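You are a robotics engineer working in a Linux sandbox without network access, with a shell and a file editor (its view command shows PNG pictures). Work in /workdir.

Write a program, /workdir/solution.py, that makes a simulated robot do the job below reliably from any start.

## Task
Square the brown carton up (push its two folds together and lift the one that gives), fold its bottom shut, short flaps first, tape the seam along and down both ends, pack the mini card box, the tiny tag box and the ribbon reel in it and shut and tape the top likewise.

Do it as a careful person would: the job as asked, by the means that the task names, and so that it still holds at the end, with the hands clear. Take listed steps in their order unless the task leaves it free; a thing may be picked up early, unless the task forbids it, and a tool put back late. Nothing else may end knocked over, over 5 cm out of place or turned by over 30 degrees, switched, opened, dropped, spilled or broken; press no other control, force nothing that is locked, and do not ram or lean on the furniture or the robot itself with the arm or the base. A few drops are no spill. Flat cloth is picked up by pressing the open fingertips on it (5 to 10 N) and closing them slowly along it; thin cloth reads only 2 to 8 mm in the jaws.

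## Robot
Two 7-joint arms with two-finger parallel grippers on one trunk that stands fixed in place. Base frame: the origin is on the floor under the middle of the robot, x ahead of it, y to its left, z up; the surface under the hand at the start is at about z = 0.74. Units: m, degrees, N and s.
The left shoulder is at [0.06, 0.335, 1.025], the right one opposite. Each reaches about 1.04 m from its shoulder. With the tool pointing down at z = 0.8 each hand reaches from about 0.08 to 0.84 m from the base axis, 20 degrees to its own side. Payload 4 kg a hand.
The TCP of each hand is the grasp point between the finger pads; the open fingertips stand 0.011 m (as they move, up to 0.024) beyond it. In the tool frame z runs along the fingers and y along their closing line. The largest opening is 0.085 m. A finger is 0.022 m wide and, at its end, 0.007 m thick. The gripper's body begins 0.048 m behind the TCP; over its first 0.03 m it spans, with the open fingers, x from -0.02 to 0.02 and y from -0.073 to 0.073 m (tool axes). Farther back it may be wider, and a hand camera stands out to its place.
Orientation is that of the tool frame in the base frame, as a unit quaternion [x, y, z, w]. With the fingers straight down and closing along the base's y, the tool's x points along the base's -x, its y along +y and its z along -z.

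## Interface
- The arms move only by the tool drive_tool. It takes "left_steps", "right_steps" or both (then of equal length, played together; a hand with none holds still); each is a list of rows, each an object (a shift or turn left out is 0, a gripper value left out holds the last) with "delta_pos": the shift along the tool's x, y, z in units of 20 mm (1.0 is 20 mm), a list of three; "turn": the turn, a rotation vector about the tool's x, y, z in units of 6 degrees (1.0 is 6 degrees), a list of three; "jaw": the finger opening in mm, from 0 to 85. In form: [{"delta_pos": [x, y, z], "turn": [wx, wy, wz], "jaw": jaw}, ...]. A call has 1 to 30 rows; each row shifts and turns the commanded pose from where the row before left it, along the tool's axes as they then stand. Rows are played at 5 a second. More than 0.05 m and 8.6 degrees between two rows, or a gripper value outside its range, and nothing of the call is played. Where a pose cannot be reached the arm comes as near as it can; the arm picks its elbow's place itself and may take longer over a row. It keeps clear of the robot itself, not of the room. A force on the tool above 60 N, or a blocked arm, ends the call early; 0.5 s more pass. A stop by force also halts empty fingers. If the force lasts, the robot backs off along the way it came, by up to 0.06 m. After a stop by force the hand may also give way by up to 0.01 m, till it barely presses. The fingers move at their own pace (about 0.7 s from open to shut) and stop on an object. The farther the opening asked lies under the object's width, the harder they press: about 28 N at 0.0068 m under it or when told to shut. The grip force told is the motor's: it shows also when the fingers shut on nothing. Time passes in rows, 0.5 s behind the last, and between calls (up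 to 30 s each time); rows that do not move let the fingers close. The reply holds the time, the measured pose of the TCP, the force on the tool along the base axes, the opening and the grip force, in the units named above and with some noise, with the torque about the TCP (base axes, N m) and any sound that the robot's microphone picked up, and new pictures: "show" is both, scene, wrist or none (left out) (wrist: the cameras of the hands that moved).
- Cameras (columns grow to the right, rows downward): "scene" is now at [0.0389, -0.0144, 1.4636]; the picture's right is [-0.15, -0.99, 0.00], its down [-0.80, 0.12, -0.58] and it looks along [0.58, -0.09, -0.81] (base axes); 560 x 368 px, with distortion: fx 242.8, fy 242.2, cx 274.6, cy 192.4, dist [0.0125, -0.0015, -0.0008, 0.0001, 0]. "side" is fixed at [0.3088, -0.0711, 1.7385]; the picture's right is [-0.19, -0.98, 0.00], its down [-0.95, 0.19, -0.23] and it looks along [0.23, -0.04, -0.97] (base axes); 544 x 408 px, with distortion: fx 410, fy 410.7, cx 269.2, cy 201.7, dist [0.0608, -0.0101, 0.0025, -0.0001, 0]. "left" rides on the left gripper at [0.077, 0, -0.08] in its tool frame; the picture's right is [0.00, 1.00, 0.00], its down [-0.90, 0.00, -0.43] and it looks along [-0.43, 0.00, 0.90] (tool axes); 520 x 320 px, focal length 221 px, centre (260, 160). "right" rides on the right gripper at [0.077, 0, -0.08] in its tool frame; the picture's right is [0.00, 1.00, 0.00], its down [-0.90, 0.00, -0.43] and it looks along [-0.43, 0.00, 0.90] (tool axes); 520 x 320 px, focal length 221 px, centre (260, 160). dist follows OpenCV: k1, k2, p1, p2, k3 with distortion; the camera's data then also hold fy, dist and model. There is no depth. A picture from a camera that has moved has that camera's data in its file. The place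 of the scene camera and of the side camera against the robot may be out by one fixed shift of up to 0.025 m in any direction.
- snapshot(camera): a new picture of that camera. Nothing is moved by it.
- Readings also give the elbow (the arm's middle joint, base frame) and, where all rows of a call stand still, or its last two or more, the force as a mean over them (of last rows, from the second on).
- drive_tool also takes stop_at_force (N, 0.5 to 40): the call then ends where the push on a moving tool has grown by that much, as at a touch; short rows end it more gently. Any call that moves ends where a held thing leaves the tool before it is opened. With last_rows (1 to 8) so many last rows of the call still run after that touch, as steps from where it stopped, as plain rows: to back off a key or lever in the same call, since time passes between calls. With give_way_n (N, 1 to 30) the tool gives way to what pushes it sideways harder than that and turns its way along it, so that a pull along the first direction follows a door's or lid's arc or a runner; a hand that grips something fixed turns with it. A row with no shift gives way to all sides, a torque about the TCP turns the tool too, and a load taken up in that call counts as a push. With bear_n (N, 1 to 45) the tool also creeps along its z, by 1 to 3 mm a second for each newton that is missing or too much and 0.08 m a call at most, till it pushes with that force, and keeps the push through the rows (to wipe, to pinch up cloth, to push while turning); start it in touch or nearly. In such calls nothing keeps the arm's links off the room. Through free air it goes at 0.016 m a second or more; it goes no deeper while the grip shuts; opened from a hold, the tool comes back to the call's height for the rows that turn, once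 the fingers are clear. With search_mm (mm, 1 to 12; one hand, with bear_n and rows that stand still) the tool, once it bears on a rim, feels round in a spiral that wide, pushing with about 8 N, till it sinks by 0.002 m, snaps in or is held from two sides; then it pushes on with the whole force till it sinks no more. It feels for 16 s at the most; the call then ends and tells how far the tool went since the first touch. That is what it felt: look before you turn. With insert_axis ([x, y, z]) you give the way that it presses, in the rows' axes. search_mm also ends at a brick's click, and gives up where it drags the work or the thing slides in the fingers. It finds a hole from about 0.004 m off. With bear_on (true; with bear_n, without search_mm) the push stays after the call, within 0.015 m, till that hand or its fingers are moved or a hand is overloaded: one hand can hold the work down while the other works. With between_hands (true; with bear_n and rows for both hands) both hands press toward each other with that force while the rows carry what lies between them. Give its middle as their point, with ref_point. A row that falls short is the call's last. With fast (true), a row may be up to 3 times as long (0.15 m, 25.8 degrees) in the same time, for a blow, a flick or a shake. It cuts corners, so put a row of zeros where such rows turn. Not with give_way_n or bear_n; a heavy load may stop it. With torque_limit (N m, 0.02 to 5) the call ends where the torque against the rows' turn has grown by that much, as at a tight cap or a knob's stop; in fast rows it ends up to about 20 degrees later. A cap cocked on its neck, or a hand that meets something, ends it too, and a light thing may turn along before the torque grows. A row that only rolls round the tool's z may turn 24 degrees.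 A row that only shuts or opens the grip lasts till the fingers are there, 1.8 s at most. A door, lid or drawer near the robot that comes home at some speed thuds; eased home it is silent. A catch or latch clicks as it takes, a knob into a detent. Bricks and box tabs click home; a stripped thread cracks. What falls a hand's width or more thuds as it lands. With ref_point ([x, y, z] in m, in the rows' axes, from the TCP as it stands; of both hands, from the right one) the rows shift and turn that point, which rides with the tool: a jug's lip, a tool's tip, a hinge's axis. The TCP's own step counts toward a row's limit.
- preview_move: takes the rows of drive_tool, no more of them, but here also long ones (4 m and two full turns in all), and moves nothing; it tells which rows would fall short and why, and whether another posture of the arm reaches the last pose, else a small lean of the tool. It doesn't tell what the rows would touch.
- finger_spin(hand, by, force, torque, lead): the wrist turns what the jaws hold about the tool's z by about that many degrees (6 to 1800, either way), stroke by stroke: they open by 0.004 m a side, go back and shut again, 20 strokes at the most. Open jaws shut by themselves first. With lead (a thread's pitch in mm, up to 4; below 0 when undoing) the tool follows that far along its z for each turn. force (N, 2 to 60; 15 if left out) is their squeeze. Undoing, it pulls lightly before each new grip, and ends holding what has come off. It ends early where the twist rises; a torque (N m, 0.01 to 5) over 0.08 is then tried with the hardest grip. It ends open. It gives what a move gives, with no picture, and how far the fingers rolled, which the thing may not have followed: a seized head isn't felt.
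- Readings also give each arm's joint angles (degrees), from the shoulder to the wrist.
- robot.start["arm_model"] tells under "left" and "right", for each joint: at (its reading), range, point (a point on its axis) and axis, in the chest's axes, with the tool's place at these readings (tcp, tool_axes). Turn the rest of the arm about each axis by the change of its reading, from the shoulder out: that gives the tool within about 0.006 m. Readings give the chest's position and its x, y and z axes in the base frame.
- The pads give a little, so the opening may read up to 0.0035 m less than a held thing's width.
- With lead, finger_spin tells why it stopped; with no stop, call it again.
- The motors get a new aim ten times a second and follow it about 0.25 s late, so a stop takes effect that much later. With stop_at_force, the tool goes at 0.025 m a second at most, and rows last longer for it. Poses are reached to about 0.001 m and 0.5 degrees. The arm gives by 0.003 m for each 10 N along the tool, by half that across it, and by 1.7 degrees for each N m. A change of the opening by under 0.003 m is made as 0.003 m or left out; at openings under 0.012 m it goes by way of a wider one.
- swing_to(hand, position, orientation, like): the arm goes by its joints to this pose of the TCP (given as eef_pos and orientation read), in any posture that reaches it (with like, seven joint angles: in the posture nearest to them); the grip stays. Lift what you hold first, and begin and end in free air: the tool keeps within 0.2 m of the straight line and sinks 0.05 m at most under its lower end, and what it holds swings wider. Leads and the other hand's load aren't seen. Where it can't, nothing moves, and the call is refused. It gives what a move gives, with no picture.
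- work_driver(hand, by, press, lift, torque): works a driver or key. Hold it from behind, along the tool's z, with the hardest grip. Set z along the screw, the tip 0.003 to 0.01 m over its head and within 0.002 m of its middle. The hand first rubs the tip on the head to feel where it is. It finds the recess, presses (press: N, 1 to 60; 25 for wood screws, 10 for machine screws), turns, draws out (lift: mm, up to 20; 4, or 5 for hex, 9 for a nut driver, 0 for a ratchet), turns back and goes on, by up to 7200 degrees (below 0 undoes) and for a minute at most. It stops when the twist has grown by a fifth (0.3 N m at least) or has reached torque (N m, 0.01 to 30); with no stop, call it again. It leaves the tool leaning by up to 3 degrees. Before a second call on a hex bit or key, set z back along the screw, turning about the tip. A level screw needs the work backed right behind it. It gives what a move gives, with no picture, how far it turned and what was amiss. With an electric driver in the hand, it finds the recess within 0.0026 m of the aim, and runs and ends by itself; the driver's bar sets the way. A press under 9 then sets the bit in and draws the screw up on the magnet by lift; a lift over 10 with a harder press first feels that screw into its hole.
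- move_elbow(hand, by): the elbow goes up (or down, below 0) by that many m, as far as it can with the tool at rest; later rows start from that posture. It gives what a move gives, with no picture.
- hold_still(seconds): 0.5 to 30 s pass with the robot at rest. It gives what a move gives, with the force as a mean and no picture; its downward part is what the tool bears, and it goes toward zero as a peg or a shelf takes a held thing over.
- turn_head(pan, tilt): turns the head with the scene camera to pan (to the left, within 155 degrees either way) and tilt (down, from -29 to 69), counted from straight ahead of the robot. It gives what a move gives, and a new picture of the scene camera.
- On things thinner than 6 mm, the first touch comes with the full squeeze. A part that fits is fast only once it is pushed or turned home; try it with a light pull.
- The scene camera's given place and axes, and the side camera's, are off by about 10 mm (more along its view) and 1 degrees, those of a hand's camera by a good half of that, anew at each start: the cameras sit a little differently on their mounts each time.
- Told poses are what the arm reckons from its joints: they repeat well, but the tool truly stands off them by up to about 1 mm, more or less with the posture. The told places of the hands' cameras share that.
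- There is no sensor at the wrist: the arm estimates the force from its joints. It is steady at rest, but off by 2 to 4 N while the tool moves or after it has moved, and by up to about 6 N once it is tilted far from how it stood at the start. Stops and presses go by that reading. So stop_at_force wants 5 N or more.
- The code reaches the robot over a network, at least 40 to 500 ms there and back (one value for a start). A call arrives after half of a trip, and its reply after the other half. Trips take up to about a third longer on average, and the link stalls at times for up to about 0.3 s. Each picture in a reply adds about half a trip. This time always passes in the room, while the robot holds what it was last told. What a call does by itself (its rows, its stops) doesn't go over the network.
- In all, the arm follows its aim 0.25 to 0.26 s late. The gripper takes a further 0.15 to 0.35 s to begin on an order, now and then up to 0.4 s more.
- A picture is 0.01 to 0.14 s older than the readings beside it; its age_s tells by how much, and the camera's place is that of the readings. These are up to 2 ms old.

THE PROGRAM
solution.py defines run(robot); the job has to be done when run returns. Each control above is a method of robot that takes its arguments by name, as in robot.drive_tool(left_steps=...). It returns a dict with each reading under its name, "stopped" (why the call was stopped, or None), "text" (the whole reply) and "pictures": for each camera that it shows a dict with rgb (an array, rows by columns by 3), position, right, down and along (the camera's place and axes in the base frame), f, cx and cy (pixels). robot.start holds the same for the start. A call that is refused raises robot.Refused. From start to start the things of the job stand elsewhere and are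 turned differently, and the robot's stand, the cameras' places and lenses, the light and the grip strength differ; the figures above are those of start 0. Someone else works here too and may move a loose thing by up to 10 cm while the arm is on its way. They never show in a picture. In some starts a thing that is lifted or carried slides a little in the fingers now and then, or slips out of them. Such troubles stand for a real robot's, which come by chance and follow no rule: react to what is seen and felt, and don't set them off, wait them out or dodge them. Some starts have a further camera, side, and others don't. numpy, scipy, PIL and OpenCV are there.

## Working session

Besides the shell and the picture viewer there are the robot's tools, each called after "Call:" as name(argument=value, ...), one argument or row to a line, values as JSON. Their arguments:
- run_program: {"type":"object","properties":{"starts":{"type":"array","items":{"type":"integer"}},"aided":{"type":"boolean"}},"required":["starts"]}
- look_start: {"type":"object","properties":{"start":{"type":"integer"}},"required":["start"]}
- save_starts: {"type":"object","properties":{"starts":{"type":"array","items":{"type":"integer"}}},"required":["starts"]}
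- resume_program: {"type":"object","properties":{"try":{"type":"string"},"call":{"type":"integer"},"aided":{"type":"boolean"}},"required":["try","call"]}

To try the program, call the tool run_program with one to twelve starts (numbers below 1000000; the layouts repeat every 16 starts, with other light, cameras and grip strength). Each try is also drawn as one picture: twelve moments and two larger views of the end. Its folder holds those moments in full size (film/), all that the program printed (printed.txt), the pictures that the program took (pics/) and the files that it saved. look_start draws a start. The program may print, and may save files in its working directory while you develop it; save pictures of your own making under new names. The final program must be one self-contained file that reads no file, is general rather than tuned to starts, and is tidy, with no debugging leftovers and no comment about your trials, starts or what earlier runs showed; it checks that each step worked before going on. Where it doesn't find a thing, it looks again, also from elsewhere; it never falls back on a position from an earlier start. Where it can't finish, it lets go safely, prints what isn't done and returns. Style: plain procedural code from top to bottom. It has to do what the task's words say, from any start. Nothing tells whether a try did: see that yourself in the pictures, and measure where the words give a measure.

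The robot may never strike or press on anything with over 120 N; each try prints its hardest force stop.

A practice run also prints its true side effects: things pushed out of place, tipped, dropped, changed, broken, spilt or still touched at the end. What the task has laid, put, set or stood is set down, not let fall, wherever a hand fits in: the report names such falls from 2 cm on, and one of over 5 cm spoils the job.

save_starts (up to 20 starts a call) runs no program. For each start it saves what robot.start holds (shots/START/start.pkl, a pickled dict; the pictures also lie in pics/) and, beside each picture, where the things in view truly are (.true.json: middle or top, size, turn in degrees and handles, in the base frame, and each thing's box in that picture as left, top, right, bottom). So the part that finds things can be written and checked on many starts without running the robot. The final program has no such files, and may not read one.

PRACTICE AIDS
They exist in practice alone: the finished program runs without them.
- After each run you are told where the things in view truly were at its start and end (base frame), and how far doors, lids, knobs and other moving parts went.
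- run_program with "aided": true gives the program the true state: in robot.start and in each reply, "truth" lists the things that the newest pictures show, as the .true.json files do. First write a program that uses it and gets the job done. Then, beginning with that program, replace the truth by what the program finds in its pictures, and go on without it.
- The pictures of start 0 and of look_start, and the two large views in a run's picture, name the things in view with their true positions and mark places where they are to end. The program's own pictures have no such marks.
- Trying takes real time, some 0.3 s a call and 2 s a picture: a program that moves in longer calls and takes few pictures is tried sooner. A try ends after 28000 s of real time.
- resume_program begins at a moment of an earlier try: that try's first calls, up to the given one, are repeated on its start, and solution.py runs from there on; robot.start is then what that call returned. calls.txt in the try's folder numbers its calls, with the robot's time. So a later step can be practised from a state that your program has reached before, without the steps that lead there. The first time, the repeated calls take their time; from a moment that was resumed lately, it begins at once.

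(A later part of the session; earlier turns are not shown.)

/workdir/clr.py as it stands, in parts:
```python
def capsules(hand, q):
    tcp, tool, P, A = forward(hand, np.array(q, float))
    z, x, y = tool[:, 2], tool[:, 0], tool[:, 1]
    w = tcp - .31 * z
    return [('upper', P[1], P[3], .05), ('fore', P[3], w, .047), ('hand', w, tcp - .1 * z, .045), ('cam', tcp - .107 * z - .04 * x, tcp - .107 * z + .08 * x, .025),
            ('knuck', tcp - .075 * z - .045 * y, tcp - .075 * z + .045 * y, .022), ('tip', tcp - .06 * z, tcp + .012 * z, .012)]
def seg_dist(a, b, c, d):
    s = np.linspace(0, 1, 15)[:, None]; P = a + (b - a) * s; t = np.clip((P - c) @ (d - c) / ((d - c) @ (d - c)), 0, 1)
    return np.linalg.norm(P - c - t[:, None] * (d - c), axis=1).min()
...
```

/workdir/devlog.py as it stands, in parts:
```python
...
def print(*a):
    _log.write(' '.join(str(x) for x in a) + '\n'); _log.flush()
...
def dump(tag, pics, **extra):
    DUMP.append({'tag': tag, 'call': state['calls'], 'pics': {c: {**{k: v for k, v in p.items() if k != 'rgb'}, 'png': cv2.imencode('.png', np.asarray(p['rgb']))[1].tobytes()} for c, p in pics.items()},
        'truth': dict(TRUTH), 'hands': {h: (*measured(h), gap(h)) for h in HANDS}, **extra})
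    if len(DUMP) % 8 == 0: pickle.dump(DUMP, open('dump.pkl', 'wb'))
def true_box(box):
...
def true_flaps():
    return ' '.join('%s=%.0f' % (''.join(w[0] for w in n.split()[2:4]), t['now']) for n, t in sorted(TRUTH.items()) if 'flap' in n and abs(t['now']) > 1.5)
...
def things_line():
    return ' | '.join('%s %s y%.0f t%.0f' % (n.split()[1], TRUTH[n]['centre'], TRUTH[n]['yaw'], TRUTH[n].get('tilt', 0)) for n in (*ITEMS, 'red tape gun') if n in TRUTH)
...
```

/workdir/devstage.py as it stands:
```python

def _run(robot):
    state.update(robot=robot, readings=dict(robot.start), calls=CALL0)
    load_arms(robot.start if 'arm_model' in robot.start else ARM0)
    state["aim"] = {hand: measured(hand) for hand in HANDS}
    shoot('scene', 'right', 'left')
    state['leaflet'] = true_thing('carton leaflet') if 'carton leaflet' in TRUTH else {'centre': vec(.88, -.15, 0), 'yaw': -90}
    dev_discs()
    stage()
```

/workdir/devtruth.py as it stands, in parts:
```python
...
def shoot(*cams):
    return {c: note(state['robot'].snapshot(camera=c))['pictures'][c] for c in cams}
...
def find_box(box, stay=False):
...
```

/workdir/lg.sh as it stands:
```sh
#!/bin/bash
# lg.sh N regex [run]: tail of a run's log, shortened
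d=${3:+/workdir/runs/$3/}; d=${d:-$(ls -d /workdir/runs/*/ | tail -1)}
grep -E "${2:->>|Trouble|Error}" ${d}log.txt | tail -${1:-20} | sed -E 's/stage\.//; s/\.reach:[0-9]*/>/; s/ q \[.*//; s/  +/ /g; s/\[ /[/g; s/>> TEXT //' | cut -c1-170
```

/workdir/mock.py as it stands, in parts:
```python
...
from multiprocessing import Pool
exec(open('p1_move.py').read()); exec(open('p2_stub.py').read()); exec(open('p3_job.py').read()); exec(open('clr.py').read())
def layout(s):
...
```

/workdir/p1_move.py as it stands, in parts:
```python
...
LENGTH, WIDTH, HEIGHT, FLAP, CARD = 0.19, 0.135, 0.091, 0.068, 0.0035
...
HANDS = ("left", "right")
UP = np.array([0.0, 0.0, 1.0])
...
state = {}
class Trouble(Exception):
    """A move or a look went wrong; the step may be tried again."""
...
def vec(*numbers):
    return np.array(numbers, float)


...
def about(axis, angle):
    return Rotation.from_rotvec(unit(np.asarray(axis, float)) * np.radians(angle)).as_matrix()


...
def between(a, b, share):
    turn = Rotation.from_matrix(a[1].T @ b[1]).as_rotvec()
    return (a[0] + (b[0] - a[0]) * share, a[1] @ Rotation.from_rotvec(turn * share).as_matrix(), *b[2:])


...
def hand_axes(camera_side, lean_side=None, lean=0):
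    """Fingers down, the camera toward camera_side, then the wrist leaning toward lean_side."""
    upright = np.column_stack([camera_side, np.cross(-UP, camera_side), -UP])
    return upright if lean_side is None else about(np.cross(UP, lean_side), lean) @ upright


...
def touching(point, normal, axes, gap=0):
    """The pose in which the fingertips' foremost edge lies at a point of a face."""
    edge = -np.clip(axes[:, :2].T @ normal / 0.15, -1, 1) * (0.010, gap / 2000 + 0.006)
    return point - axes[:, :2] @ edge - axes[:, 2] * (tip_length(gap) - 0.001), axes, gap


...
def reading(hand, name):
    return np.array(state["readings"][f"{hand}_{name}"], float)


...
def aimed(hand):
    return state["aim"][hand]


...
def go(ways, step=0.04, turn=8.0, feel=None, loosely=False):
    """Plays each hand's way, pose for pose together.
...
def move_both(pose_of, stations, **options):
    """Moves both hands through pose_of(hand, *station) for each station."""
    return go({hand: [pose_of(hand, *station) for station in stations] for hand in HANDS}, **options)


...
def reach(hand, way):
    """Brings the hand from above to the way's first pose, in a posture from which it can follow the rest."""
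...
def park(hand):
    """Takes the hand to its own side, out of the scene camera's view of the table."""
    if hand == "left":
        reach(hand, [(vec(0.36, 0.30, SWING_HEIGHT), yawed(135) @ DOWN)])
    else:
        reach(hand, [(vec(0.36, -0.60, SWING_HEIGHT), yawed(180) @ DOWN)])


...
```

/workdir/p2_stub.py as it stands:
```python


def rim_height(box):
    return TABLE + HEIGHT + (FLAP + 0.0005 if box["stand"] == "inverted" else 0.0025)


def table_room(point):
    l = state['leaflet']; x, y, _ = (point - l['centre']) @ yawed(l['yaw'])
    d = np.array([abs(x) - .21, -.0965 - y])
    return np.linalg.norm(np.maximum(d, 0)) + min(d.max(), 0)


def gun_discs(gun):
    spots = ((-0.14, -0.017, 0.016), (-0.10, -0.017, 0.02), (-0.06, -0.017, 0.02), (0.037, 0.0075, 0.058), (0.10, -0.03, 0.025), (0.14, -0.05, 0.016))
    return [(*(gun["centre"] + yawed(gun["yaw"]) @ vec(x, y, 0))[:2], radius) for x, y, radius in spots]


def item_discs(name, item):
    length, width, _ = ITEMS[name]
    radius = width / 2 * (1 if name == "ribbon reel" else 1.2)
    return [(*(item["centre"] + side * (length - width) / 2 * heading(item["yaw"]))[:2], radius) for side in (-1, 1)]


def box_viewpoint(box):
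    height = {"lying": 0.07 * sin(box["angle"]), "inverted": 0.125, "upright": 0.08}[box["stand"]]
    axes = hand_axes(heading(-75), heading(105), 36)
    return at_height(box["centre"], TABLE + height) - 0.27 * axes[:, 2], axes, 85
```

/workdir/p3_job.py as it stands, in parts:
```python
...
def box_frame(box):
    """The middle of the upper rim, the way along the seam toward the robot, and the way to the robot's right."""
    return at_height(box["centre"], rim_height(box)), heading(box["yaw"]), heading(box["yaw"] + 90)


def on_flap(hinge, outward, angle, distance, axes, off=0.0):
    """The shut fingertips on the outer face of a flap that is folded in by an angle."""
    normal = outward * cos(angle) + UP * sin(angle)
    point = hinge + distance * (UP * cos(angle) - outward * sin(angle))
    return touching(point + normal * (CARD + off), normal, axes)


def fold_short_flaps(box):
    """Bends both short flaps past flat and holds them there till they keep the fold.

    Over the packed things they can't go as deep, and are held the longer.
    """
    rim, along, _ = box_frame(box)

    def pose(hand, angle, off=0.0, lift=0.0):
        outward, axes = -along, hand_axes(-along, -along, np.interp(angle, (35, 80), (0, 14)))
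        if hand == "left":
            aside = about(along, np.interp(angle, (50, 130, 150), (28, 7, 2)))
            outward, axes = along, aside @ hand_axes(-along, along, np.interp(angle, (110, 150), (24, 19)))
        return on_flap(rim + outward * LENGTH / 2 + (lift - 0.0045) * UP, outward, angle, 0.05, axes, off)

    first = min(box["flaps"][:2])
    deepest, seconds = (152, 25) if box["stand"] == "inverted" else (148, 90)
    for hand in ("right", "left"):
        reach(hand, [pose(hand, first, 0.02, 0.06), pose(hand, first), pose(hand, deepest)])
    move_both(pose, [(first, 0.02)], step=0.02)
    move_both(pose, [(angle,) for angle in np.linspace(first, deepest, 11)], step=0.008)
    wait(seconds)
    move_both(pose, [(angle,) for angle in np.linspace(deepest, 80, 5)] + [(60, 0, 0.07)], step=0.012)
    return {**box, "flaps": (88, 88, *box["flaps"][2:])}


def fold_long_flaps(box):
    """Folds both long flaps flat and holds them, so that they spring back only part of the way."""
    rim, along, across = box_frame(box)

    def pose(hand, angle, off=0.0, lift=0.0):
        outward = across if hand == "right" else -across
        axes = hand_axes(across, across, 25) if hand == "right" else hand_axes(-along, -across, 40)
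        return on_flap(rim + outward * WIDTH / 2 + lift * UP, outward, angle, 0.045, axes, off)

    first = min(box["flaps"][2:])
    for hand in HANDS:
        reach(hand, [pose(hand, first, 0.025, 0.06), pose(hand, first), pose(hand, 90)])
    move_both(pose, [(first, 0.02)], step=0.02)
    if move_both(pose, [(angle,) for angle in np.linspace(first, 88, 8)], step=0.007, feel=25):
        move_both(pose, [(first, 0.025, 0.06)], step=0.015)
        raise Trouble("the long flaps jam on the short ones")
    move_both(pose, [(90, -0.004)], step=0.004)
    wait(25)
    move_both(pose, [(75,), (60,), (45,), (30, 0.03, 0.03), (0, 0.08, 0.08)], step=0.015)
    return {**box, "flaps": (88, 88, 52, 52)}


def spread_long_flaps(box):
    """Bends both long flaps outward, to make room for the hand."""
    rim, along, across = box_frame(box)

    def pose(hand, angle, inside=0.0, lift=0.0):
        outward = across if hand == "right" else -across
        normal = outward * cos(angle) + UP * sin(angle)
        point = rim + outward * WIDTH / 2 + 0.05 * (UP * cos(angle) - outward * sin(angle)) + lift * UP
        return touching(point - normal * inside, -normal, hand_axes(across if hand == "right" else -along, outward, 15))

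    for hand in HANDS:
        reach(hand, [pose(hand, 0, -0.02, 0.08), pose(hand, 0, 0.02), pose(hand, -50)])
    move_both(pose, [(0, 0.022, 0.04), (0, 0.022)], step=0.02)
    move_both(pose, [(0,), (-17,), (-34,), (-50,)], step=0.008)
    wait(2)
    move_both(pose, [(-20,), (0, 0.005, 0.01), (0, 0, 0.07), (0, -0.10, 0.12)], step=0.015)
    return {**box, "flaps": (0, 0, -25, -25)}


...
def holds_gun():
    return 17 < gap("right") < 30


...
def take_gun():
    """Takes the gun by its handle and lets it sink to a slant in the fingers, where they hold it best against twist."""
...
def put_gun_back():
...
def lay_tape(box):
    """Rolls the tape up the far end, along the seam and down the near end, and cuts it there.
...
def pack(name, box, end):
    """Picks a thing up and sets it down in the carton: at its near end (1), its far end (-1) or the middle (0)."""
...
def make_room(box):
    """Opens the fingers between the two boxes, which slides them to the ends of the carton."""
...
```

```bash
cd /workdir && cat clr.py m2.py; sed -n 1,89p mock.py | grep -n "def \|near" | head -30
```

```text
def capsules(hand, q):
    tcp, tool, P, A = forward(hand, np.array(q, float))
    z, x, y = tool[:, 2], tool[:, 0], tool[:, 1]
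    w = tcp - .31 * z
    return [('upper', P[1], P[3], .05), ('fore', P[3], w, .047), ('hand', w, tcp - .1 * z, .045), ('cam', tcp - .107 * z - .04 * x, tcp - .107 * z + .08 * x, .025),
            ('knuck', tcp - .075 * z - .045 * y, tcp - .075 * z + .045 * y, .022), ('tip', tcp - .06 * z, tcp + .012 * z, .012)]
def seg_dist(a, b, c, d):
    s = np.linspace(0, 1, 15)[:, None]; P = a + (b - a) * s; t = np.clip((P - c) @ (d - c) / ((d - c) @ (d - c)), 0, 1)
    return np.linalg.norm(P - c - t[:, None] * (d - c), axis=1).min()
def arm_gap(ql, qr):
    return min((seg_dist(a[1], a[2], b[1], b[2]) - a[3] - b[3], a[0], b[0]) for a in capsules('left', ql) for b in capsules('right', qr))
# isolated mock: m2.py 'python statement using box' [stand]
import sys
src=open('mock.py').read(); exec(src[:src.index('def one(s)')])
PLACES=[(.45,10,8),(.45,16,8),(.43,22,10),(.42,26,12),(.48,14,4)]
START=pickle.load(open('shots/0/start.pkl','rb'))
def trial(a):
    global T,INFO
    code,stand,(span,bearing,skew)=a; T=layout(0); INFO=[]; state.clear(); r=Robot(START)
    state.update(robot=r,readings=dict(START)); load_arms(START); state['aim']={h:measured(h) for h in HANDS}
    state['discs']={n:item_discs(n,thing(n)) for n in ITEMS}; state['discs']['gun']=gun_discs(thing('red tape gun'))
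    B=at_height(shoulder('right'),0)+span*heading(bearing); state['place']=(B,180+bearing+skew)
    box={'stand':stand,'centre':B,'yaw':180+bearing+skew,'angle':90,'flaps':(0,0,0,0) if stand=='inverted' else (0,0,-25,-25)}
    park('left'); find_box(box); r.low={}; r.near={}; r.ns=0; err=''
    try: exec(code,globals(),{'box':box})
    except Trouble as e: err='TROUBLE %s'%e
    short=lambda k:k.replace('<module>.','').replace('.drive_tool.where','').replace('.swing_to.where','').replace('trial.','').replace('fold_','').replace('_flaps','').replace('turn_over.','')
    return '  %s %s low: %s | near: %s | %d sw'%((span,bearing,skew),err,' '.join('%s=%d(q%d)'%(short(k),*v) for k,v in r.low.items() if v[0]<9),' '.join('%s=%d(%s/%s)'%(short(k),v[0]*1000,*v[1:]) for k,v in r.near.items() if v[0]<.03),r.ns)
if __name__=='__main__':
    args=sys.argv[1:]; sys.argv=sys.argv[:1]
    with Pool(2) as pool:
        for a in args:
            code,_,stands=a.partition('@')
            for stand in (stands or 'inverted').split(','):
                print(code,stand); print('\n'.join(pool.map(trial,[(code,stand,p) for p in PLACES])))
4:def layout(s):
11:def where():
19:    def __init__(s,start):
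20:        s.start=start; s.q={h:vec(*start[h+'_joint angles']) for h in HANDS}; s.gap={h:85 for h in HANDS}; s.t=0; s.low={}; s.near={}; s.swings=[]
22:    def reply(s):
26:    def drive_tool(s,**kw):
39:                if i%3==0 and (h=='right' or 'right_steps' not in kw): s.near[k[:-2]]=min(s.near.get(k[:-2],(9,)),arm_gap(s.q['left'],s.q['right']))
42:    def swing_to(s,hand,position,orientation,like):
44:            q=dict(s.q); q[hand]=q[hand]+(vec(*like)-q[hand])*f; k=where()+'.swing'; s.near[k]=min(s.near.get(k,(9,)),arm_gap(q['left'],q['right']))
47:    def hold_still(s,seconds): s.t+=seconds; return s.reply()
48:def thing(n): t=T[n]; return {'centre':at_height(t['centre'],0),'yaw':t['yaw']}
49:def survey():
60:def find_box(box,stay=False):
65:def find_gun():
67:def find_item(n,stay=False):
72:def gun_in_hand(): return {'droop':TAU,'tcp':vec(-.053-.021*sin(TAU),-.017,-.023+.021*cos(TAU))-GUN_ROLLER,'tool':pitched(-TAU)@yawed(180)@DOWN}
73:def push_at(*a): return 6
75:def print(*a,**k):
77:def look_at_tape(box): pass
78:def look_at_far_end(box): pass
80:def check_held(n): pass
81:def one(s):
87:    return '%d t=%.0f %s\n     low: %s%s'%(s,r.t,' '.join(INFO),' '.join('%s=%d(q%d)'%(k,*v) for k,v in r.low.items() if v[0]<8)+'\n     near: '+' '.join('%s=%d(%s/%s)'%(k,v[0]*1000,*v[1:]) for k,v in r.near.items() if v[0]<.05),'\n     swings: '+' '.join(r.swings) if len(sys.argv)>1 else ' | %d swings'%r.ns)
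```

```bash
cd /workdir && python3 - <<'E'
s=open('p3_job.py').read()
i=s.index('        outward, axes = -along, hand_axes(-along, -along'); j=s.index('        return on_flap(rim + outward * LENGTH / 2 + (lift')
s=s[:i]+'''        outward, axes = -along, hand_axes(-along, -along, np.interp(angle, (35, 80), (0, LR)))
        if hand == "left":
            outward, axes = along, about(along, np.interp(angle, (50, 130, 150), AS)) @ hand_axes(along, along, LL)
'''+s[j:]
open('p3_job.py','w').write(s)
E
python3 m2.py 'globals().update(LR=10,LL=10,AS=(20,5,2)); fold_short_flaps(box)@inverted' 'globals().update(LR=12,LL=6,AS=(15,4,2)); fold_short_flaps(box)@inverted,upright' 'globals().update(LR=6,LL=14,AS=(15,4,2)); fold_short_flaps(box)@inverted' | cut -c1-170
```

```text
globals().update(LR=10,LL=10,AS=(20,5,2)); fold_short_flaps(box) inverted
  (0.45, 10, 8)  low:  | near: short=-7(cam/cam) | 0 sw
  (0.45, 16, 8)  low:  | near: short.reach=27(cam/upper) short=-8(cam/cam) | 0 sw
  (0.43, 22, 10)  low:  | near: short.reach=24(cam/upper) short=-8(cam/cam) | 0 sw
  (0.42, 26, 12)  low:  | near: short.reach=15(cam/upper) short=-8(cam/cam) | 0 sw
  (0.48, 14, 4)  low:  | near: short=-8(cam/cam) | 0 sw
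globals().update(LR=12,LL=6,AS=(15,4,2)); fold_short_flaps(box) inverted
  (0.45, 10, 8)  low:  | near: short=-14(cam/cam) | 0 sw
  (0.45, 16, 8)  low:  | near: short=-14(cam/cam) | 0 sw
  (0.43, 22, 10)  low:  | near: short.reach=25(cam/upper) short=-14(cam/cam) | 0 sw
  (0.42, 26, 12)  low:  | near: short.reach=19(cam/upper) short=-14(cam/cam) | 0 sw
  (0.48, 14, 4)  low:  | near: short=-14(cam/cam) | 0 sw
globals().update(LR=12,LL=6,AS=(15,4,2)); fold_short_flaps(box) upright
  (0.45, 10, 8)  low:  | near: short=-14(cam/cam) | 0 sw
  (0.45, 16, 8)  low:  | near: short=-14(cam/cam) | 0 sw
  (0.43, 22, 10)  low:  | near: short.reach=28(cam/upper) short=-14(cam/cam) | 0 sw
  (0.42, 26, 12)  low:  | near: short.reach=15(cam/upper) short=-14(cam/cam) | 0 sw
  (0.48, 14, 4)  low:  | near: short=-14(cam/cam) | 0 sw
globals().update(LR=6,LL=14,AS=(15,4,2)); fold_short_flaps(box) inverted
  (0.45, 10, 8)  low:  | near: short.reach=24(hand/upper) short=-10(cam/cam) | 0 sw
  (0.45, 16, 8)  low:  | near: short.reach=25(hand/upper) short=-10(cam/cam) | 0 sw
  (0.43, 22, 10)  low:  | near: short.reach=15(cam/upper) short=-10(cam/cam) | 0 sw
  (0.42, 26, 12)  low:  | near: short.reach=13(cam/upper) short=-10(cam/cam) | 0 sw
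  (0.48, 14, 4)  low:  | near: short=-10(cam/cam) | 0 sw
```

```bash
cd /workdir && sed -i 's/r.near\.items() if v\[0\]<\.03/r.near.items() if v[0]<.03/' m2.py; cat >> clr.py <<'E'
_ag = arm_gap
def arm_gap(ql, qr):
    return min((seg_dist(a[1], a[2], b[1], b[2]) - a[3] - b[3] + .02 * (a[0] == b[0] == 'cam'), a[0], b[0]) for a in capsules('left', ql) for b in capsules('right', qr))
E
python3 m2.py 'globals().update(LR=13,LL=14,AS=(28,9,4)); fold_short_flaps(box)@inverted,upright' 'globals().update(LR=14,LL=11,AS=(28,9,4)); fold_short_flaps(box)@inverted' | cut -c1-170
```

```text
globals().update(LR=13,LL=14,AS=(28,9,4)); fold_short_flaps(box) inverted
  (0.45, 10, 8)  low:  | near: short.reach=15(cam/upper) short=27(hand/cam) | 0 sw
  (0.45, 16, 8)  low:  | near: short.reach=25(cam/upper) short=27(hand/cam) | 0 sw
  (0.43, 22, 10)  low:  | near: short.reach=24(cam/upper) short=23(fore/upper) | 0 sw
  (0.42, 26, 12)  low:  | near: short.reach=18(cam/upper) short=17(fore/upper) | 0 sw
  (0.48, 14, 4)  low:  | near: short.reach=28(cam/upper) short=27(hand/cam) | 0 sw
globals().update(LR=13,LL=14,AS=(28,9,4)); fold_short_flaps(box) upright
  (0.45, 10, 8)  low:  | near: short.reach=29(cam/upper) short=27(hand/cam) | 0 sw
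  (0.45, 16, 8)  low:  | near: short.reach=19(cam/upper) short=27(hand/cam) | 0 sw
  (0.43, 22, 10)  low:  | near: short.reach=15(cam/upper) short=27(hand/cam) | 0 sw
  (0.42, 26, 12)  low:  | near: short.reach=6(cam/upper) short=27(hand/cam) | 0 sw
  (0.48, 14, 4)  low:  | near: short=27(hand/cam) | 0 sw
globals().update(LR=14,LL=11,AS=(28,9,4)); fold_short_flaps(box) inverted
  (0.45, 10, 8)  low:  | near: short.reach=19(cam/upper) short=22(cam/hand) | 0 sw
  (0.45, 16, 8)  low:  | near: short.reach=29(cam/upper) short=22(cam/hand) | 0 sw
  (0.43, 22, 10)  low:  | near: short.reach=29(cam/upper) short=22(cam/hand) | 0 sw
  (0.42, 26, 12)  low:  | near: short.reach=23(cam/upper) short=22(cam/hand) | 0 sw
  (0.48, 14, 4)  low:  | near: short=22(cam/hand) | 0 sw
```

```bash
cd /workdir && sed -i 's/(0, LR)/(0, 14)/; s/(50, 130, 150), AS)) @ hand_axes(along, along, LL)/(50, 130, 150), (28, 9, 4))) @ hand_axes(along, along, 12)/; s/deepest, seconds = (152, 25) if box\["stand"\] == "inverted" else (148, 90)/deepest, seconds = DEEP, 20/' p3_job.py; cat > st.py <<'E'
CALL0 = 298
_wait = wait
def wait(s):
    if s >= 20:
        _wait(s); shoot('scene', 'left'); print('>> hold', true_flaps(), reading('left', 'force').round(), reading('right', 'force').round())
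    else: _wait(s)
_move = move
def move(hand, *way, **kw):
    if hand == 'right' and kw.get('step') == .004 and holds_gun() and abs(way[0][0][2] - aimed(hand)[0][2]) > .04:
        a = aimed(hand)
        for i in range(1, 9):
            _move(hand, between(a, way[0], i / 8), **kw)
    return _move(hand, *way, **kw)
def stage():
    global pick_up, DEEP
    box = true_box({'stand': 'upright', 'yaw': 204, 'flaps': (0, 0, -25, -25)})
    state['place'] = vec(.497, -.203, 0), 204
    real = pick_up; pick_up = lambda n: None
    pack('tiny tag box', box, 1); pick_up = real
    make_room(box); box = find_box(box)
    box = find_box(pack('ribbon reel', box, 0)); print('>>', things_line())
    for DEEP in (131, 134, 137, 140, 146):
        box = find_box({**fold_short_flaps(box), 'flaps': (75, 75, -20, -20)})
        try: box = find_box(fold_long_flaps(box)); break
        except Trouble as e: print('>>', DEEP, e); box = find_box(box)
    take_gun(); box = lay_tape(find_box(box)); put_gun_back(); park('right')
    rim, along, across = box_frame(true_box(box))
    for end in (1, -1):
        axes = hand_axes(end * along, end * along, 22)
        try: reach('left', [(rim + end * .14 * along + .02 * UP - .02 * axes[:, 2] + .04 * UP, axes, 85)]); dump('tab', shoot('left'))
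        except Trouble as e: print('>>', e)
E
./mk.sh p1_move.py p2_stub.py p3_job.py devlog.py devtruth.py devarm.py devstage.py st.py
```

```text
(no output)
```

Call:
resume_program(
  try="043_start101",
  call=298,
  aided=true,
)

```text
start 101: the program ran to its end; ended at 1481 s after 230 calls; force stops 0; side effects: carton is still touched; tape gun is still touched; picture: runs/046_start101/film.png
truly, at the start (base frame, m): brown carton middle [0.559, -0.2, 0.742], turned -96.0 degrees; mini card box middle [0.574, 0.035, 0.756], turned 119.0 degrees; brown carton inside top [0.519, -0.195, 0.811], turned -96.0 degrees; tiny tag box middle [0.694, 0.056, 0.754], turned -52.0 degrees; ribbon reel middle [0.376, -0.049, 0.753], turned -87.0 degrees; brown carton back bottom flap middle [0.465, -0.325, 0.75], turned to 0.0 degrees (shut 90.0, open 0.0); brown carton back wall middle [0.545, -0.334, 0.75], turned to 178.0 degrees (shut 90.0, open 0.0); brown carton front bottom flap middle [0.479, -0.191, 0.742], turned to 0.0 degrees (shut 90.0, open 0.0); brown carton left bottom flap middle [0.486, -0.164, 0.748], turned to 0.0 degrees (shut 90.0, open 0.0); brown carton back top flap middle [0.624, -0.342, 0.75], turned to 0.0 degrees (shut 90.0, open 0.0); red tape gun middle [0.552, -0.499, 0.769], turned -16.0 degrees; brown carton left wall middle [0.562, -0.172, 0.748], turned to 2.0 degrees (shut 90.0, open 0.0); brown carton front top flap middle [0.638, -0.208, 0.742], turned to 0.0 degrees (shut 90.0, open 0.0); brown carton left top flap middle [0.637, -0.18, 0.748], turned to 0.0 degrees (shut 90.0, open 0.0)
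truly, at the end (base frame, m): brown carton middle [0.186, -0.224, 0.711], turned 90.0 degrees; mini card box middle [0.238, -0.159, 0.722], turned -177.0 degrees; brown carton inside top [0.265, -0.224, 0.724], turned 90.0 degrees; tiny tag box middle [0.233, -0.289, 0.715], turned 1.0 degrees; ribbon reel middle [0.227, -0.222, 0.704], turned 64.0 degrees; red tape gun middle [0.317, -0.213, 0.972], turned 11.0 degrees; brown carton back top flap middle [0.242, -0.224, 0.86], turned to 1.9 degrees (shut 90.0, open 0.0); brown carton back wall middle [0.293, -0.224, 0.798], turned to 90.1 degrees (shut 90.0, open 0.0); brown carton right top flap middle [0.21, -0.162, 0.791], turned to 82.0 degrees (shut 90.0, open 0.0); brown carton left top flap middle [0.211, -0.287, 0.789], turned to 85.0 degrees (shut 90.0, open 0.0); brown carton front top flap middle [0.135, -0.224, 0.772], turned to -1.7 degrees (shut 90.0, open 0.0); brown carton back bottom flap middle [0.296, -0.224, 0.741], turned to 89.9 degrees (shut 90.0, open 0.0); brown carton right wall middle [0.24, -0.128, 0.755], turned to 89.9 degrees (shut 90.0, open 0.0); brown carton right bottom flap middle [0.266, -0.162, 0.722], turned to 89.7 degrees (shut 90.0, open 0.0); brown carton left bottom flap middle [0.266, -0.287, 0.722], turned to 89.7 degrees (shut 90.0, open 0.0); brown carton front bottom flap middle [0.241, -0.224, 0.697], turned to 89.9 degrees (shut 90.0, open 0.0)
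truly, parts that move: brown carton back bottom flap turns from 90 (shut) to 0 (open) degrees: 0 at the start, 0 to 90 on the way, 89.9 at the end; brown carton back wall turns from 90 (shut) to 0 (open) degrees: 178 at the start, 90.1 to 178 on the way, 90.1 at the end; brown carton front bottom flap turns from 90 (shut) to 0 (open) degrees: 0 at the start, 0 to 90.3 on the way, 89.9 at the end; brown carton left bottom flap turns from 90 (shut) to 0 (open) degrees: 0 at the start, 0 to 89.9 on the way, 89.7 at the end; brown carton back top flap turns from 90 (shut) to 0 (open) degrees: 0 at the start, -25.8 to 24.3 on the way, 1.9 at the end; brown carton left wall turns from 90 (shut) to 0 (open) degrees: 2 at the start, 2 to 89.9 on the way, 89.9 at the end; brown carton front top flap turns from 90 (shut) to 0 (open) degrees: 0 at the start, -22.2 to 25.1 on the way, -1.7 at the end; brown carton left top flap turns from 90 (shut) to 0 (open) degrees: 0 at the start, 0 to 141 on the way, 85 at the end
```

```bash
cd /workdir; ./lg.sh 50 '>> (#.* box|hold|press|1|the|ERR)|Trouble' | sed 's/bb=90 //; s/fb=90 //; s/lb=90 //; s/rb=90//' | cut -c1-130; grep -B1 "heard" runs/046*/log.txt | grep -v '^--' | sed -E 's/  +/ /g; s/.*\] ?e.*XX//; s/ e \[.*//; s/.* r \[/[/; s/>> TEXT heard//' | tr '\n' ' '; python3 dv.py 046_start101 | tail -3
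```

```text
>> #304 t866 box upright [0.494 -0.199] z0.788 y203 a91.2 d [0. 0.] 0 bt=-26 ft=-22 
>> #320 t900 box upright [0.497 -0.196] z0.788 y203 a91.2 d [3. 3.] 0 bt=-26 ft=-22 
>> #332 t923 box upright [0.497 -0.196] z0.788 y203 a91.2 d [0. 0.] 0 bt=-26 ft=-22 
>> #342 t942 box upright [0.498 -0.189] z0.788 y203 a91.2 d [1. 7.] 0 bt=-26 ft=-22 
>> hold bt=-26 ft=-22 lt=128  rt=129 [2. 4. 3.] [-2. -2. 4.]
>> #359 t999 box upright [0.5 -0.193] z0.788 y206 a91.2 d [1. -3.] 3 bt=-26 ft=-22 lt=77  rt=77
>> 131 the long flaps jam on the short ones
>> #372 t1033 box upright [0.5 -0.193] z0.788 y206 a90.1 d [1. -1.] 0 bt=3 ft=3 lt=77  rt=77
>> hold bt=3 ft=-3 lt=131  rt=130 [1. 7. 1.] [-2. -2. 1.]
>> #387 t1088 box upright [0.496 -0.187] z0.788 y202 a90.1 d [-4. 6.] -4 bt=3 ft=-3 lt=79  rt=78
>> 134 the long flaps jam on the short ones
>> #399 t1121 box upright [0.497 -0.187] z0.788 y202 a90.1 d [1. 0.] 0 bt=3 ft=3 lt=79  rt=78
>> hold bt=3 ft=-3 lt=133  rt=134 [-1. 4. 3.] [-3. -2. 2.]
>> #416 t1178 box upright [0.494 -0.182] z0.788 y199 a90.1 d [-3. 5.] -3 bt=3 ft=-3 lt=80  rt=81
>> 137 the long flaps jam on the short ones
>> #428 t1211 box upright [0.494 -0.183] z0.788 y199 a90.1 d [0. -1.] 0 bt=3 ft=3 lt=80  rt=80
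>> hold bt=3 ft=-3 lt=137  rt=136 [1. 4. 2.] [-4. -5. 5.]
>> #444 t1267 box upright [0.491 -0.178] z0.788 y197 a90.1 d [-2. 5.] -2 bt=3 ft=-3 lt=83  rt=82
>> 140 the long flaps jam on the short ones
>> #457 t1302 box upright [0.49 -0.18] z0.788 y196 a90.1 d [-1. -1.] -1 bt=3 ft=3 lt=83  rt=82
>> hold bt=3 ft=-2 lt=141  rt=136 [3. 6. 5.] [-9. -4. 12.]
>> #472 t1355 box upright [0.489 -0.172] z0.788 y193 a90.1 d [-2. 7.] -3 bt=3 ft=-3 lt=85  rt=82
>> 146 the long flaps jam on the short ones
>> #485 t1390 box upright [0.489 -0.173] z0.788 y193 a90.1 d [0. -1.] 0 bt=3 ft=4 lt=85  rt=82
>> #500 t1421 box upright [0.489 -0.173] z0.788 y193 a90.1 d [0. 0.] 0 bt=3 ft=4 lt=85  rt=82
>> #507 t1435 box upright [0.489 -0.173] z0.788 y193 a90.1 d [0. 0.] 0 bt=3 ft=-3 lt=95  rt=82
>> press (1, 0) 0.018 3.4961137128166584
>> press (1, 0) 0.022 3.1941508647641093
>> press (1, 0) 0.026 1.506587264160595
>> ERROR Traceback (most recent call last):
 raise Trouble(stopped or f"the {short[0]} arm fell short")
<run_path>.Trouble: the right arm fell short
0:box#304sl 1:box#320sl 2:item#322l 3:item#325l 4:box#332sl 5:box#342sl 6:box#359sl 7:box#372sl 8:box#387sl 9:box#399sl 10:box#416sl 11:box#428sl 12:box#444sl 13:box#457sl 14:box#472sl 15:box#485sl 16:gun#487r 17:box#500sl 18:box#507sl 19:held#508r 20:far#525l
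```

```bash
cd /workdir
python3 - <<'E'
s=open('p3_job.py').read()
def sub(a,b,new):
    global s
    i=s.index(a); j=s.index(b,i); s=s[:i]+new+s[j:]
sub('def fold_long_flaps','def spread_long_flaps','''def fold_long_flaps(box):
    """Folds both long flaps flat and holds them, so that they spring back only part of the way.

    Together they would wedge the short flaps between them, so the right hand backs the carton while the left folds.
    """
    rim, along, across = box_frame(box)
    axes = {"left": hand_axes(-along, -across, 40), "right": hand_axes(across, across, 30)}

    def pose(hand, angle, off=0.0, lift=0.0):
        outward = across if hand == "right" else -across
        return on_flap(rim + outward * WIDTH / 2 + lift * UP, outward, angle, 0.045, axes[hand], off)

    def backing(off):
        return touching(rim + (WIDTH / 2 + CARD + off) * across - 0.008 * UP, across, axes["right"])

    def arc(hand):
        return [pose(hand, angle) for angle in np.linspace(first[hand], 88, 8)]

    first = dict(zip(HANDS, box["flaps"][2:]))
    outside = {hand: pose(hand, min(first[hand], 0), 0.025, 0.06) for hand in HANDS}
    reach("left", [outside["left"], *arc("left")])
    reach("right", [outside["right"], backing(0.04), backing(0), *arc("right")])
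    go({"left": [pose("left", first["left"], 0.02)], "right": [backing(0.04)]}, step=0.02)
    move("right", backing(0), step=0.008)
    if move("left", *arc("left"), step=0.007, feel=30):
        go({"left": [pose("left", first["left"], 0.025), outside["left"]], "right": [backing(0.04), outside["right"]]}, step=0.015)
        raise Trouble("a long flap jams on the short ones")
    move("left", pose("left", 90, -0.006), step=0.004)
    move("right", backing(0.04), pose("right", first["right"], 0.02), step=0.015)
    move("right", *arc("right"), pose("right", 90, -0.004), step=0.007)
    wait(20)
    move_both(pose, [(75,), (60,), (45,), (30, 0.03, 0.03), (0, 0.08, 0.08)], step=0.015)
    return {**box, "flaps": (88, 88, 52, 52)}


''')
s=s.replace('''        return on_flap(rim + outward * LENGTH / 2 + (lift - 0.0045) * UP, outward, angle, 0.05, axes, off)''','''        if hand == 'right': angle = min(angle, FAR)
        return on_flap(rim + outward * LENGTH / 2 + (lift - 0.0045) * UP, outward, angle, 0.05, axes, off)''')
open('p3_job.py','w').write(s)
s=open('st.py').read()
s=s.replace('global pick_up, DEEP','global pick_up, DEEP, FAR; DEEP = 146').replace('for DEEP in (131, 134, 137, 140, 146)','for FAR in (131, 134, 137, 141)').replace("print('>>', DEEP, e); box = find_box(box)","print('>>', FAR, e); box = find_box(box)\n    else: return").replace("(75, 75, -20, -20)","(75, 75, -22, -26)")
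open('st.py','w').write(s)
E
python3 m2.py 'fold_long_flaps(box)@inverted,upright' | cut -c1-170; ./mk.sh p1_move.py p2_stub.py p3_job.py devlog.py devtruth.py devarm.py devstage.py st.py
```

```text
fold_long_flaps(box) inverted
  (0.45, 10, 8)  low:  | near: long=20(tip/tip) | 1 sw
  (0.45, 16, 8)  low:  | near: long=20(tip/tip) | 1 sw
  (0.43, 22, 10)  low:  | near: long=20(tip/tip) | 1 sw
  (0.42, 26, 12)  low:  | near: long=20(tip/tip) | 1 sw
  (0.48, 14, 4)  low:  | near: long=20(tip/tip) | 1 sw
fold_long_flaps(box) upright
  (0.45, 10, 8)  low:  | near: long=21(tip/tip) | 1 sw
  (0.45, 16, 8)  low:  | near: long=21(tip/tip) | 1 sw
  (0.43, 22, 10)  low:  | near: long=21(tip/tip) | 4 sw
  (0.42, 26, 12)  low:  | near: long=21(tip/tip) | 2 sw
  (0.48, 14, 4)  low:  | near: long=21(tip/tip) | 1 sw
```

Call:
resume_program(
  try="043_start101",
  call=298,
  aided=true,
)

```text
start 101: the program ran to its end; ended at 1400 s after 210 calls; force stops 0; side effects: none; picture: runs/047_start101/film.png
truly, at the start (base frame, m): brown carton middle [0.559, -0.2, 0.742], turned -96.0 degrees; mini card box middle [0.574, 0.035, 0.756], turned 119.0 degrees; brown carton inside top [0.519, -0.195, 0.811], turned -96.0 degrees; tiny tag box middle [0.694, 0.056, 0.754], turned -52.0 degrees; ribbon reel middle [0.376, -0.049, 0.753], turned -87.0 degrees; brown carton back bottom flap middle [0.465, -0.325, 0.75], turned to 0.0 degrees (shut 90.0, open 0.0); brown carton back wall middle [0.545, -0.334, 0.75], turned to 178.0 degrees (shut 90.0, open 0.0); brown carton front bottom flap middle [0.479, -0.191, 0.742], turned to 0.0 degrees (shut 90.0, open 0.0); brown carton left bottom flap middle [0.486, -0.164, 0.748], turned to 0.0 degrees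 (shut 90.0, open 0.0); brown carton back top flap middle [0.624, -0.342, 0.75], turned to 0.0 degrees (shut 90.0, open 0.0); red tape gun middle [0.552, -0.499, 0.769], turned -16.0 degrees; brown carton left wall middle [0.562, -0.172, 0.748], turned to 2.0 degrees (shut 90.0, open 0.0); brown carton front top flap middle [0.638, -0.208, 0.742], turned to 0.0 degrees (shut 90.0, open 0.0); brown carton left top flap middle [0.637, -0.18, 0.748], turned to 0.0 degrees (shut 90.0, open 0.0)
truly, at the end (base frame, m): brown carton middle [0.487, -0.139, 0.787], turned 14.0 degrees; mini card box middle [0.572, -0.199, 0.763], turned 106.0 degrees; tiny tag box middle [0.445, -0.234, 0.761], turned -73.0 degrees; ribbon reel middle [0.508, -0.217, 0.756], turned -31.0 degrees; brown carton left top flap middle [0.445, -0.221, 0.829], turned to 90.0 degrees (shut 90.0, open 0.0); brown carton left wall middle [0.412, -0.23, 0.787], turned to 88.5 degrees (shut 90.0, open 0.0); brown carton front top flap middle [0.496, -0.173, 0.833], turned to 90.4 degrees (shut 90.0, open 0.0); brown carton back top flap middle [0.516, -0.239, 0.833], turned to 90.1 degrees (shut 90.0, open 0.0); brown carton left bottom flap middle [0.445, -0.221, 0.745], turned to 89.7 degrees (shut 90.0, open 0.0); brown carton back wall middle [0.525, -0.273, 0.787], turned to 91.5 degrees (shut 90.0, open 0.0); brown carton front bottom flap middle [0.496, -0.173, 0.742], turned to 90.0 degrees (shut 90.0, open 0.0); brown carton back bottom flap middle [0.516, -0.239, 0.742], turned to 90.0 degrees (shut 90.0, open 0.0); brown carton right bottom flap middle [0.567, -0.191, 0.745], turned to 89.7 degrees (shut 90.0, open 0.0); red tape gun middle [0.555, -0.501, 0.769], turned -17.0 degrees
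truly, parts that move: brown carton back bottom flap turns from 90 (shut) to 0 (open) degrees: 0 at the start, 0 to 90 on the way, 90 at the end; brown carton back wall turns from 90 (shut) to 0 (open) degrees: 178 at the start, 91.2 to 178 on the way, 91.5 at the end; brown carton front bottom flap turns from 90 (shut) to 0 (open) degrees: 0 at the start, 0 to 90.3 on the way, 90 at the end; brown carton left bottom flap turns from 90 (shut) to 0 (open) degrees: 0 at the start, 0 to 89.9 on the way, 89.7 at the end; brown carton back top flap turns from 90 (shut) to 0 (open) degrees: 0 at the start, -25.8 to 90.3 on the way, 90.1 at the end; brown carton left wall turns from 90 (shut) to 0 (open) degrees: 2 at the start, 2 to 88.8 on the way, 88.5 at the end; brown carton front top flap turns from 90 (shut) to 0 (open) degrees: 0 at the start, -22.2 to 90.4 on the way, 90.4 at the end; brown carton left top flap turns from 90 (shut) to 0 (open) degrees: 0 at the start, 0 to 140.9 on the way, 90 at the end
```

```bash
cd /workdir; ./lg.sh 50 '>> (#.* box|hold|press|1|the|ERR)|Trouble' | sed 's/bb=90 //; s/fb=90 //; s/lb=90 //; s/rb=90//' | cut -c1-130 | tail -n +4; grep -B1 "heard" runs/047*/log.txt | grep -v '^--' | sed -E 's/  +/ /g; s/ e \[.*//; s/.* r \[/[/; s/>> TEXT heard//' | tr '\n' ' '; python3 dv.py 047_start101 | tail -3;  ./lg.sh 9 'fold_long_flaps:' | cut -c1-130
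```

```text
>> #344 t944 box upright [0.497 -0.191] z0.788 y203 a91.2 d [-0. 6.] 0 bt=-26 ft=-22 
>> hold bt=-26 ft=-22 lt=141  rt=129 [3. 2. 2.] [-2. -2. 4.]
>> #360 t1002 box upright [0.498 -0.195] z0.788 y206 a91.2 d [0. -3.] 3 bt=-26 ft=-22 lt=85  rt=78
>> 131 a long flap jams on the short ones
>> #373 t1039 box upright [0.504 -0.208] z0.788 y205 a91.6 d [6. -13.] -1 bt=-21 ft=3 lt=85  rt=78
>> hold bt=-21 ft=-3 lt=141  rt=130 [3. 4. 4.] [-2. -3. 2.]
>> #389 t1093 box upright [0.5 -0.202] z0.788 y201 a91.6 d [-4. 6.] -4 bt=-21 ft=-3 lt=85  rt=78
>> 134 a long flap jams on the short ones
>> #403 t1132 box upright [0.508 -0.214] z0.788 y200 a91.8 d [8. -12.] -1 bt=-21 ft=3 lt=85  rt=78
>> hold bt=-21 ft=-2 lt=141  rt=134 [1. 4. 4.] [-3. 0. 1.]
>> #418 t1185 box upright [0.503 -0.208] z0.788 y196 a91.8 d [-5. 6.] -4 bt=-21 ft=-2 lt=85  rt=81
>> hold bt=90 ft=90 lt=90  rt=90 [2. 4. 6.] [3. -2. 5.]
>> #437 t1253 box upright [0.505 -0.205] z0.788 y195 a91.5 d [2. 3.] -1 bt=53 ft=53 lt=88  rt=88
>> #452 t1284 box upright [0.505 -0.205] z0.788 y195 a91.5 d [0. 0.] 0 bt=53 ft=53 lt=88  rt=88
>> #459 t1298 box upright [0.505 -0.205] z0.788 y195 a91.5 d [0. 0.] 0 bt=90 ft=90 lt=90  rt=90
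>> press (1, 0) 0.018 5.9339556481299764
>> press (-1, 0) 0.011 4.229148528210286
>> press (-1, 0) 0.01374068281078069 5.202128491811257
>> press (-1, 0) 0.01530707945859469 5.231122031806583
>> the left arm can't reach its work
[ 0.636 -0.166 0.983] : rip [ 0.632 -0.167 0.989] : rip [ 0.628 -0.168 0.996] : snap, rip [ 0.625 -0.169 1.004] : rip [ 0.614 -0.171 1.025] : rip [ 0.589 -0.178 1.053] : rip [ 0.536 -0.192 1.05 ] : rip [ 0.443 -0.215 1.05 ] : rip, rip [ 0.259 -0.265 0.971] : rip [ 0.264 -0.264 0.963] : rip [ 0.264 -0.265 0.943] : rip [ 0.264 -0.265 0.936] : snap, rip [ 0.264 -0.265 0.929] : rip [ 0.286 -0.259 0.937] : snap 0:box#304sl 1:box#322sl 2:item#324l 3:item#326l 4:box#334sl 5:box#344sl 6:box#360sl 7:box#373sl 8:box#389sl 9:box#403sl 10:box#418sl 11:box#437sl 12:gun#439r 13:box#452sl 14:box#459sl 15:held#460r 16:far#477l 17:held#481r 18:tab#508l
 #422 t1200 fold_long_flaps:689 l [0.468 -0.086 0.879] e [0 1 -1] 0.5 F [2 4 1] T [-0.5 0.3 -0.2] g0.0
 #422 t1200 fold_long_flaps:689 r [0.539 -0.334 0.84 ] e [0 0 0] 0.1 F [1 -1 0] T [0.2 0.2 0.2] g0.0
 #423 t1202 fold_long_flaps:690 r [0.528 -0.296 0.84 ] e [0 0 -1] 0.1 F [4 -1 -2] T [0.2 0.4 0.3] g0.0
 #424 t1207 fold_long_flaps:691 l [0.496 -0.174 0.863] e [2 3 3] 0.5 F [1 7 7] T [-0.4 0.3 -0.1] g0.0
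 #425 t1208 fold_long_flaps:694 l [0.496 -0.175 0.856] e [2 2 3] 0.4 F [2 5 7] T [-0.2 0.3 -0.2] g0.0
 #426 t1210 fold_long_flaps:695 r [0.539 -0.331 0.879] e [1 0 0] 0.2 F [1 1 -1] T [-0.2 0.3 0. ] g0.0
 #427 t1215 fold_long_flaps:696 r [0.511 -0.232 0.861] e [1 0 3] 0.4 F [3 -2 5] T [-0.1 0.2 0.3] g0.0
 #431 t1240 fold_long_flaps:698 l [0.457 -0.043 0.973] e [1 1 0] 0.4 F [1 4 -1] T [-0.6 0.2 -0.2] g0.0
 #431 t1240 fold_long_flaps:698 r [0.55 -0.373 0.974] e [0 -1 0] 0.2 F [1 0 -2] T [0. 0.4 0.2] g0.0
```

```bash
cd /workdir && python3 dv.py 047_start101 2 1.6 18l 16l; ls runs/047_start101/film | tail -3; python3 -c "
import cv2
a=cv2.imread('tmp/v.png'); b=cv2.imread('start0/pics/000_right.png'); print(a.shape)"
```

```text
09_1284s.png
10_1298s.png
11_1400s.png
(512, 1664, 3)
```

View /workdir/tmp/v.png

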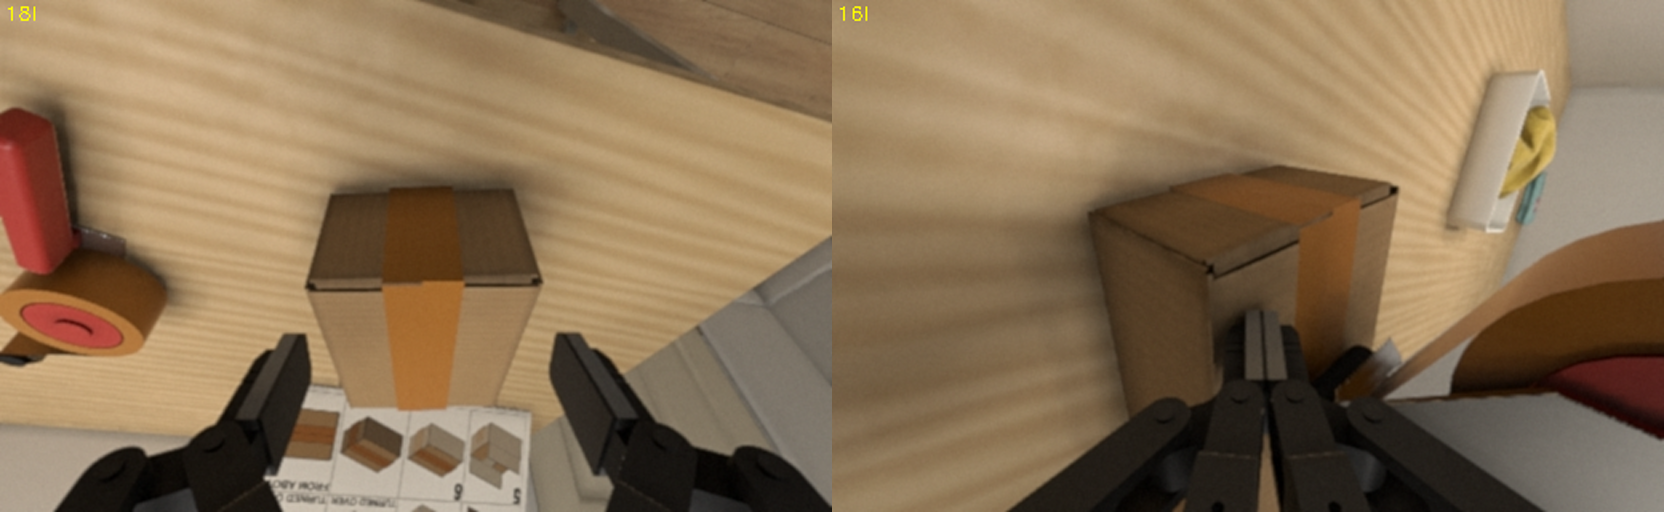

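```bash
cd /workdir && grep -l "snap" runs/0*/log.txt | tr '\n' ' '; grep -ho "heard: .*" runs/0*/log.txt | tr ',' '\n' | sed 's/heard://' | sort | uniq -c; python3 dv.py 043_start101 1 5 23l@0,0,190,220
```

```text
runs/033_start0/log.txt runs/034_start0/log.txt runs/035_start0/log.txt runs/036_start0/log.txt runs/043_start101/log.txt runs/043_start106/log.txt runs/045_start101/log.txt runs/047_start101/log.txt      73  rip
     13  snap
```

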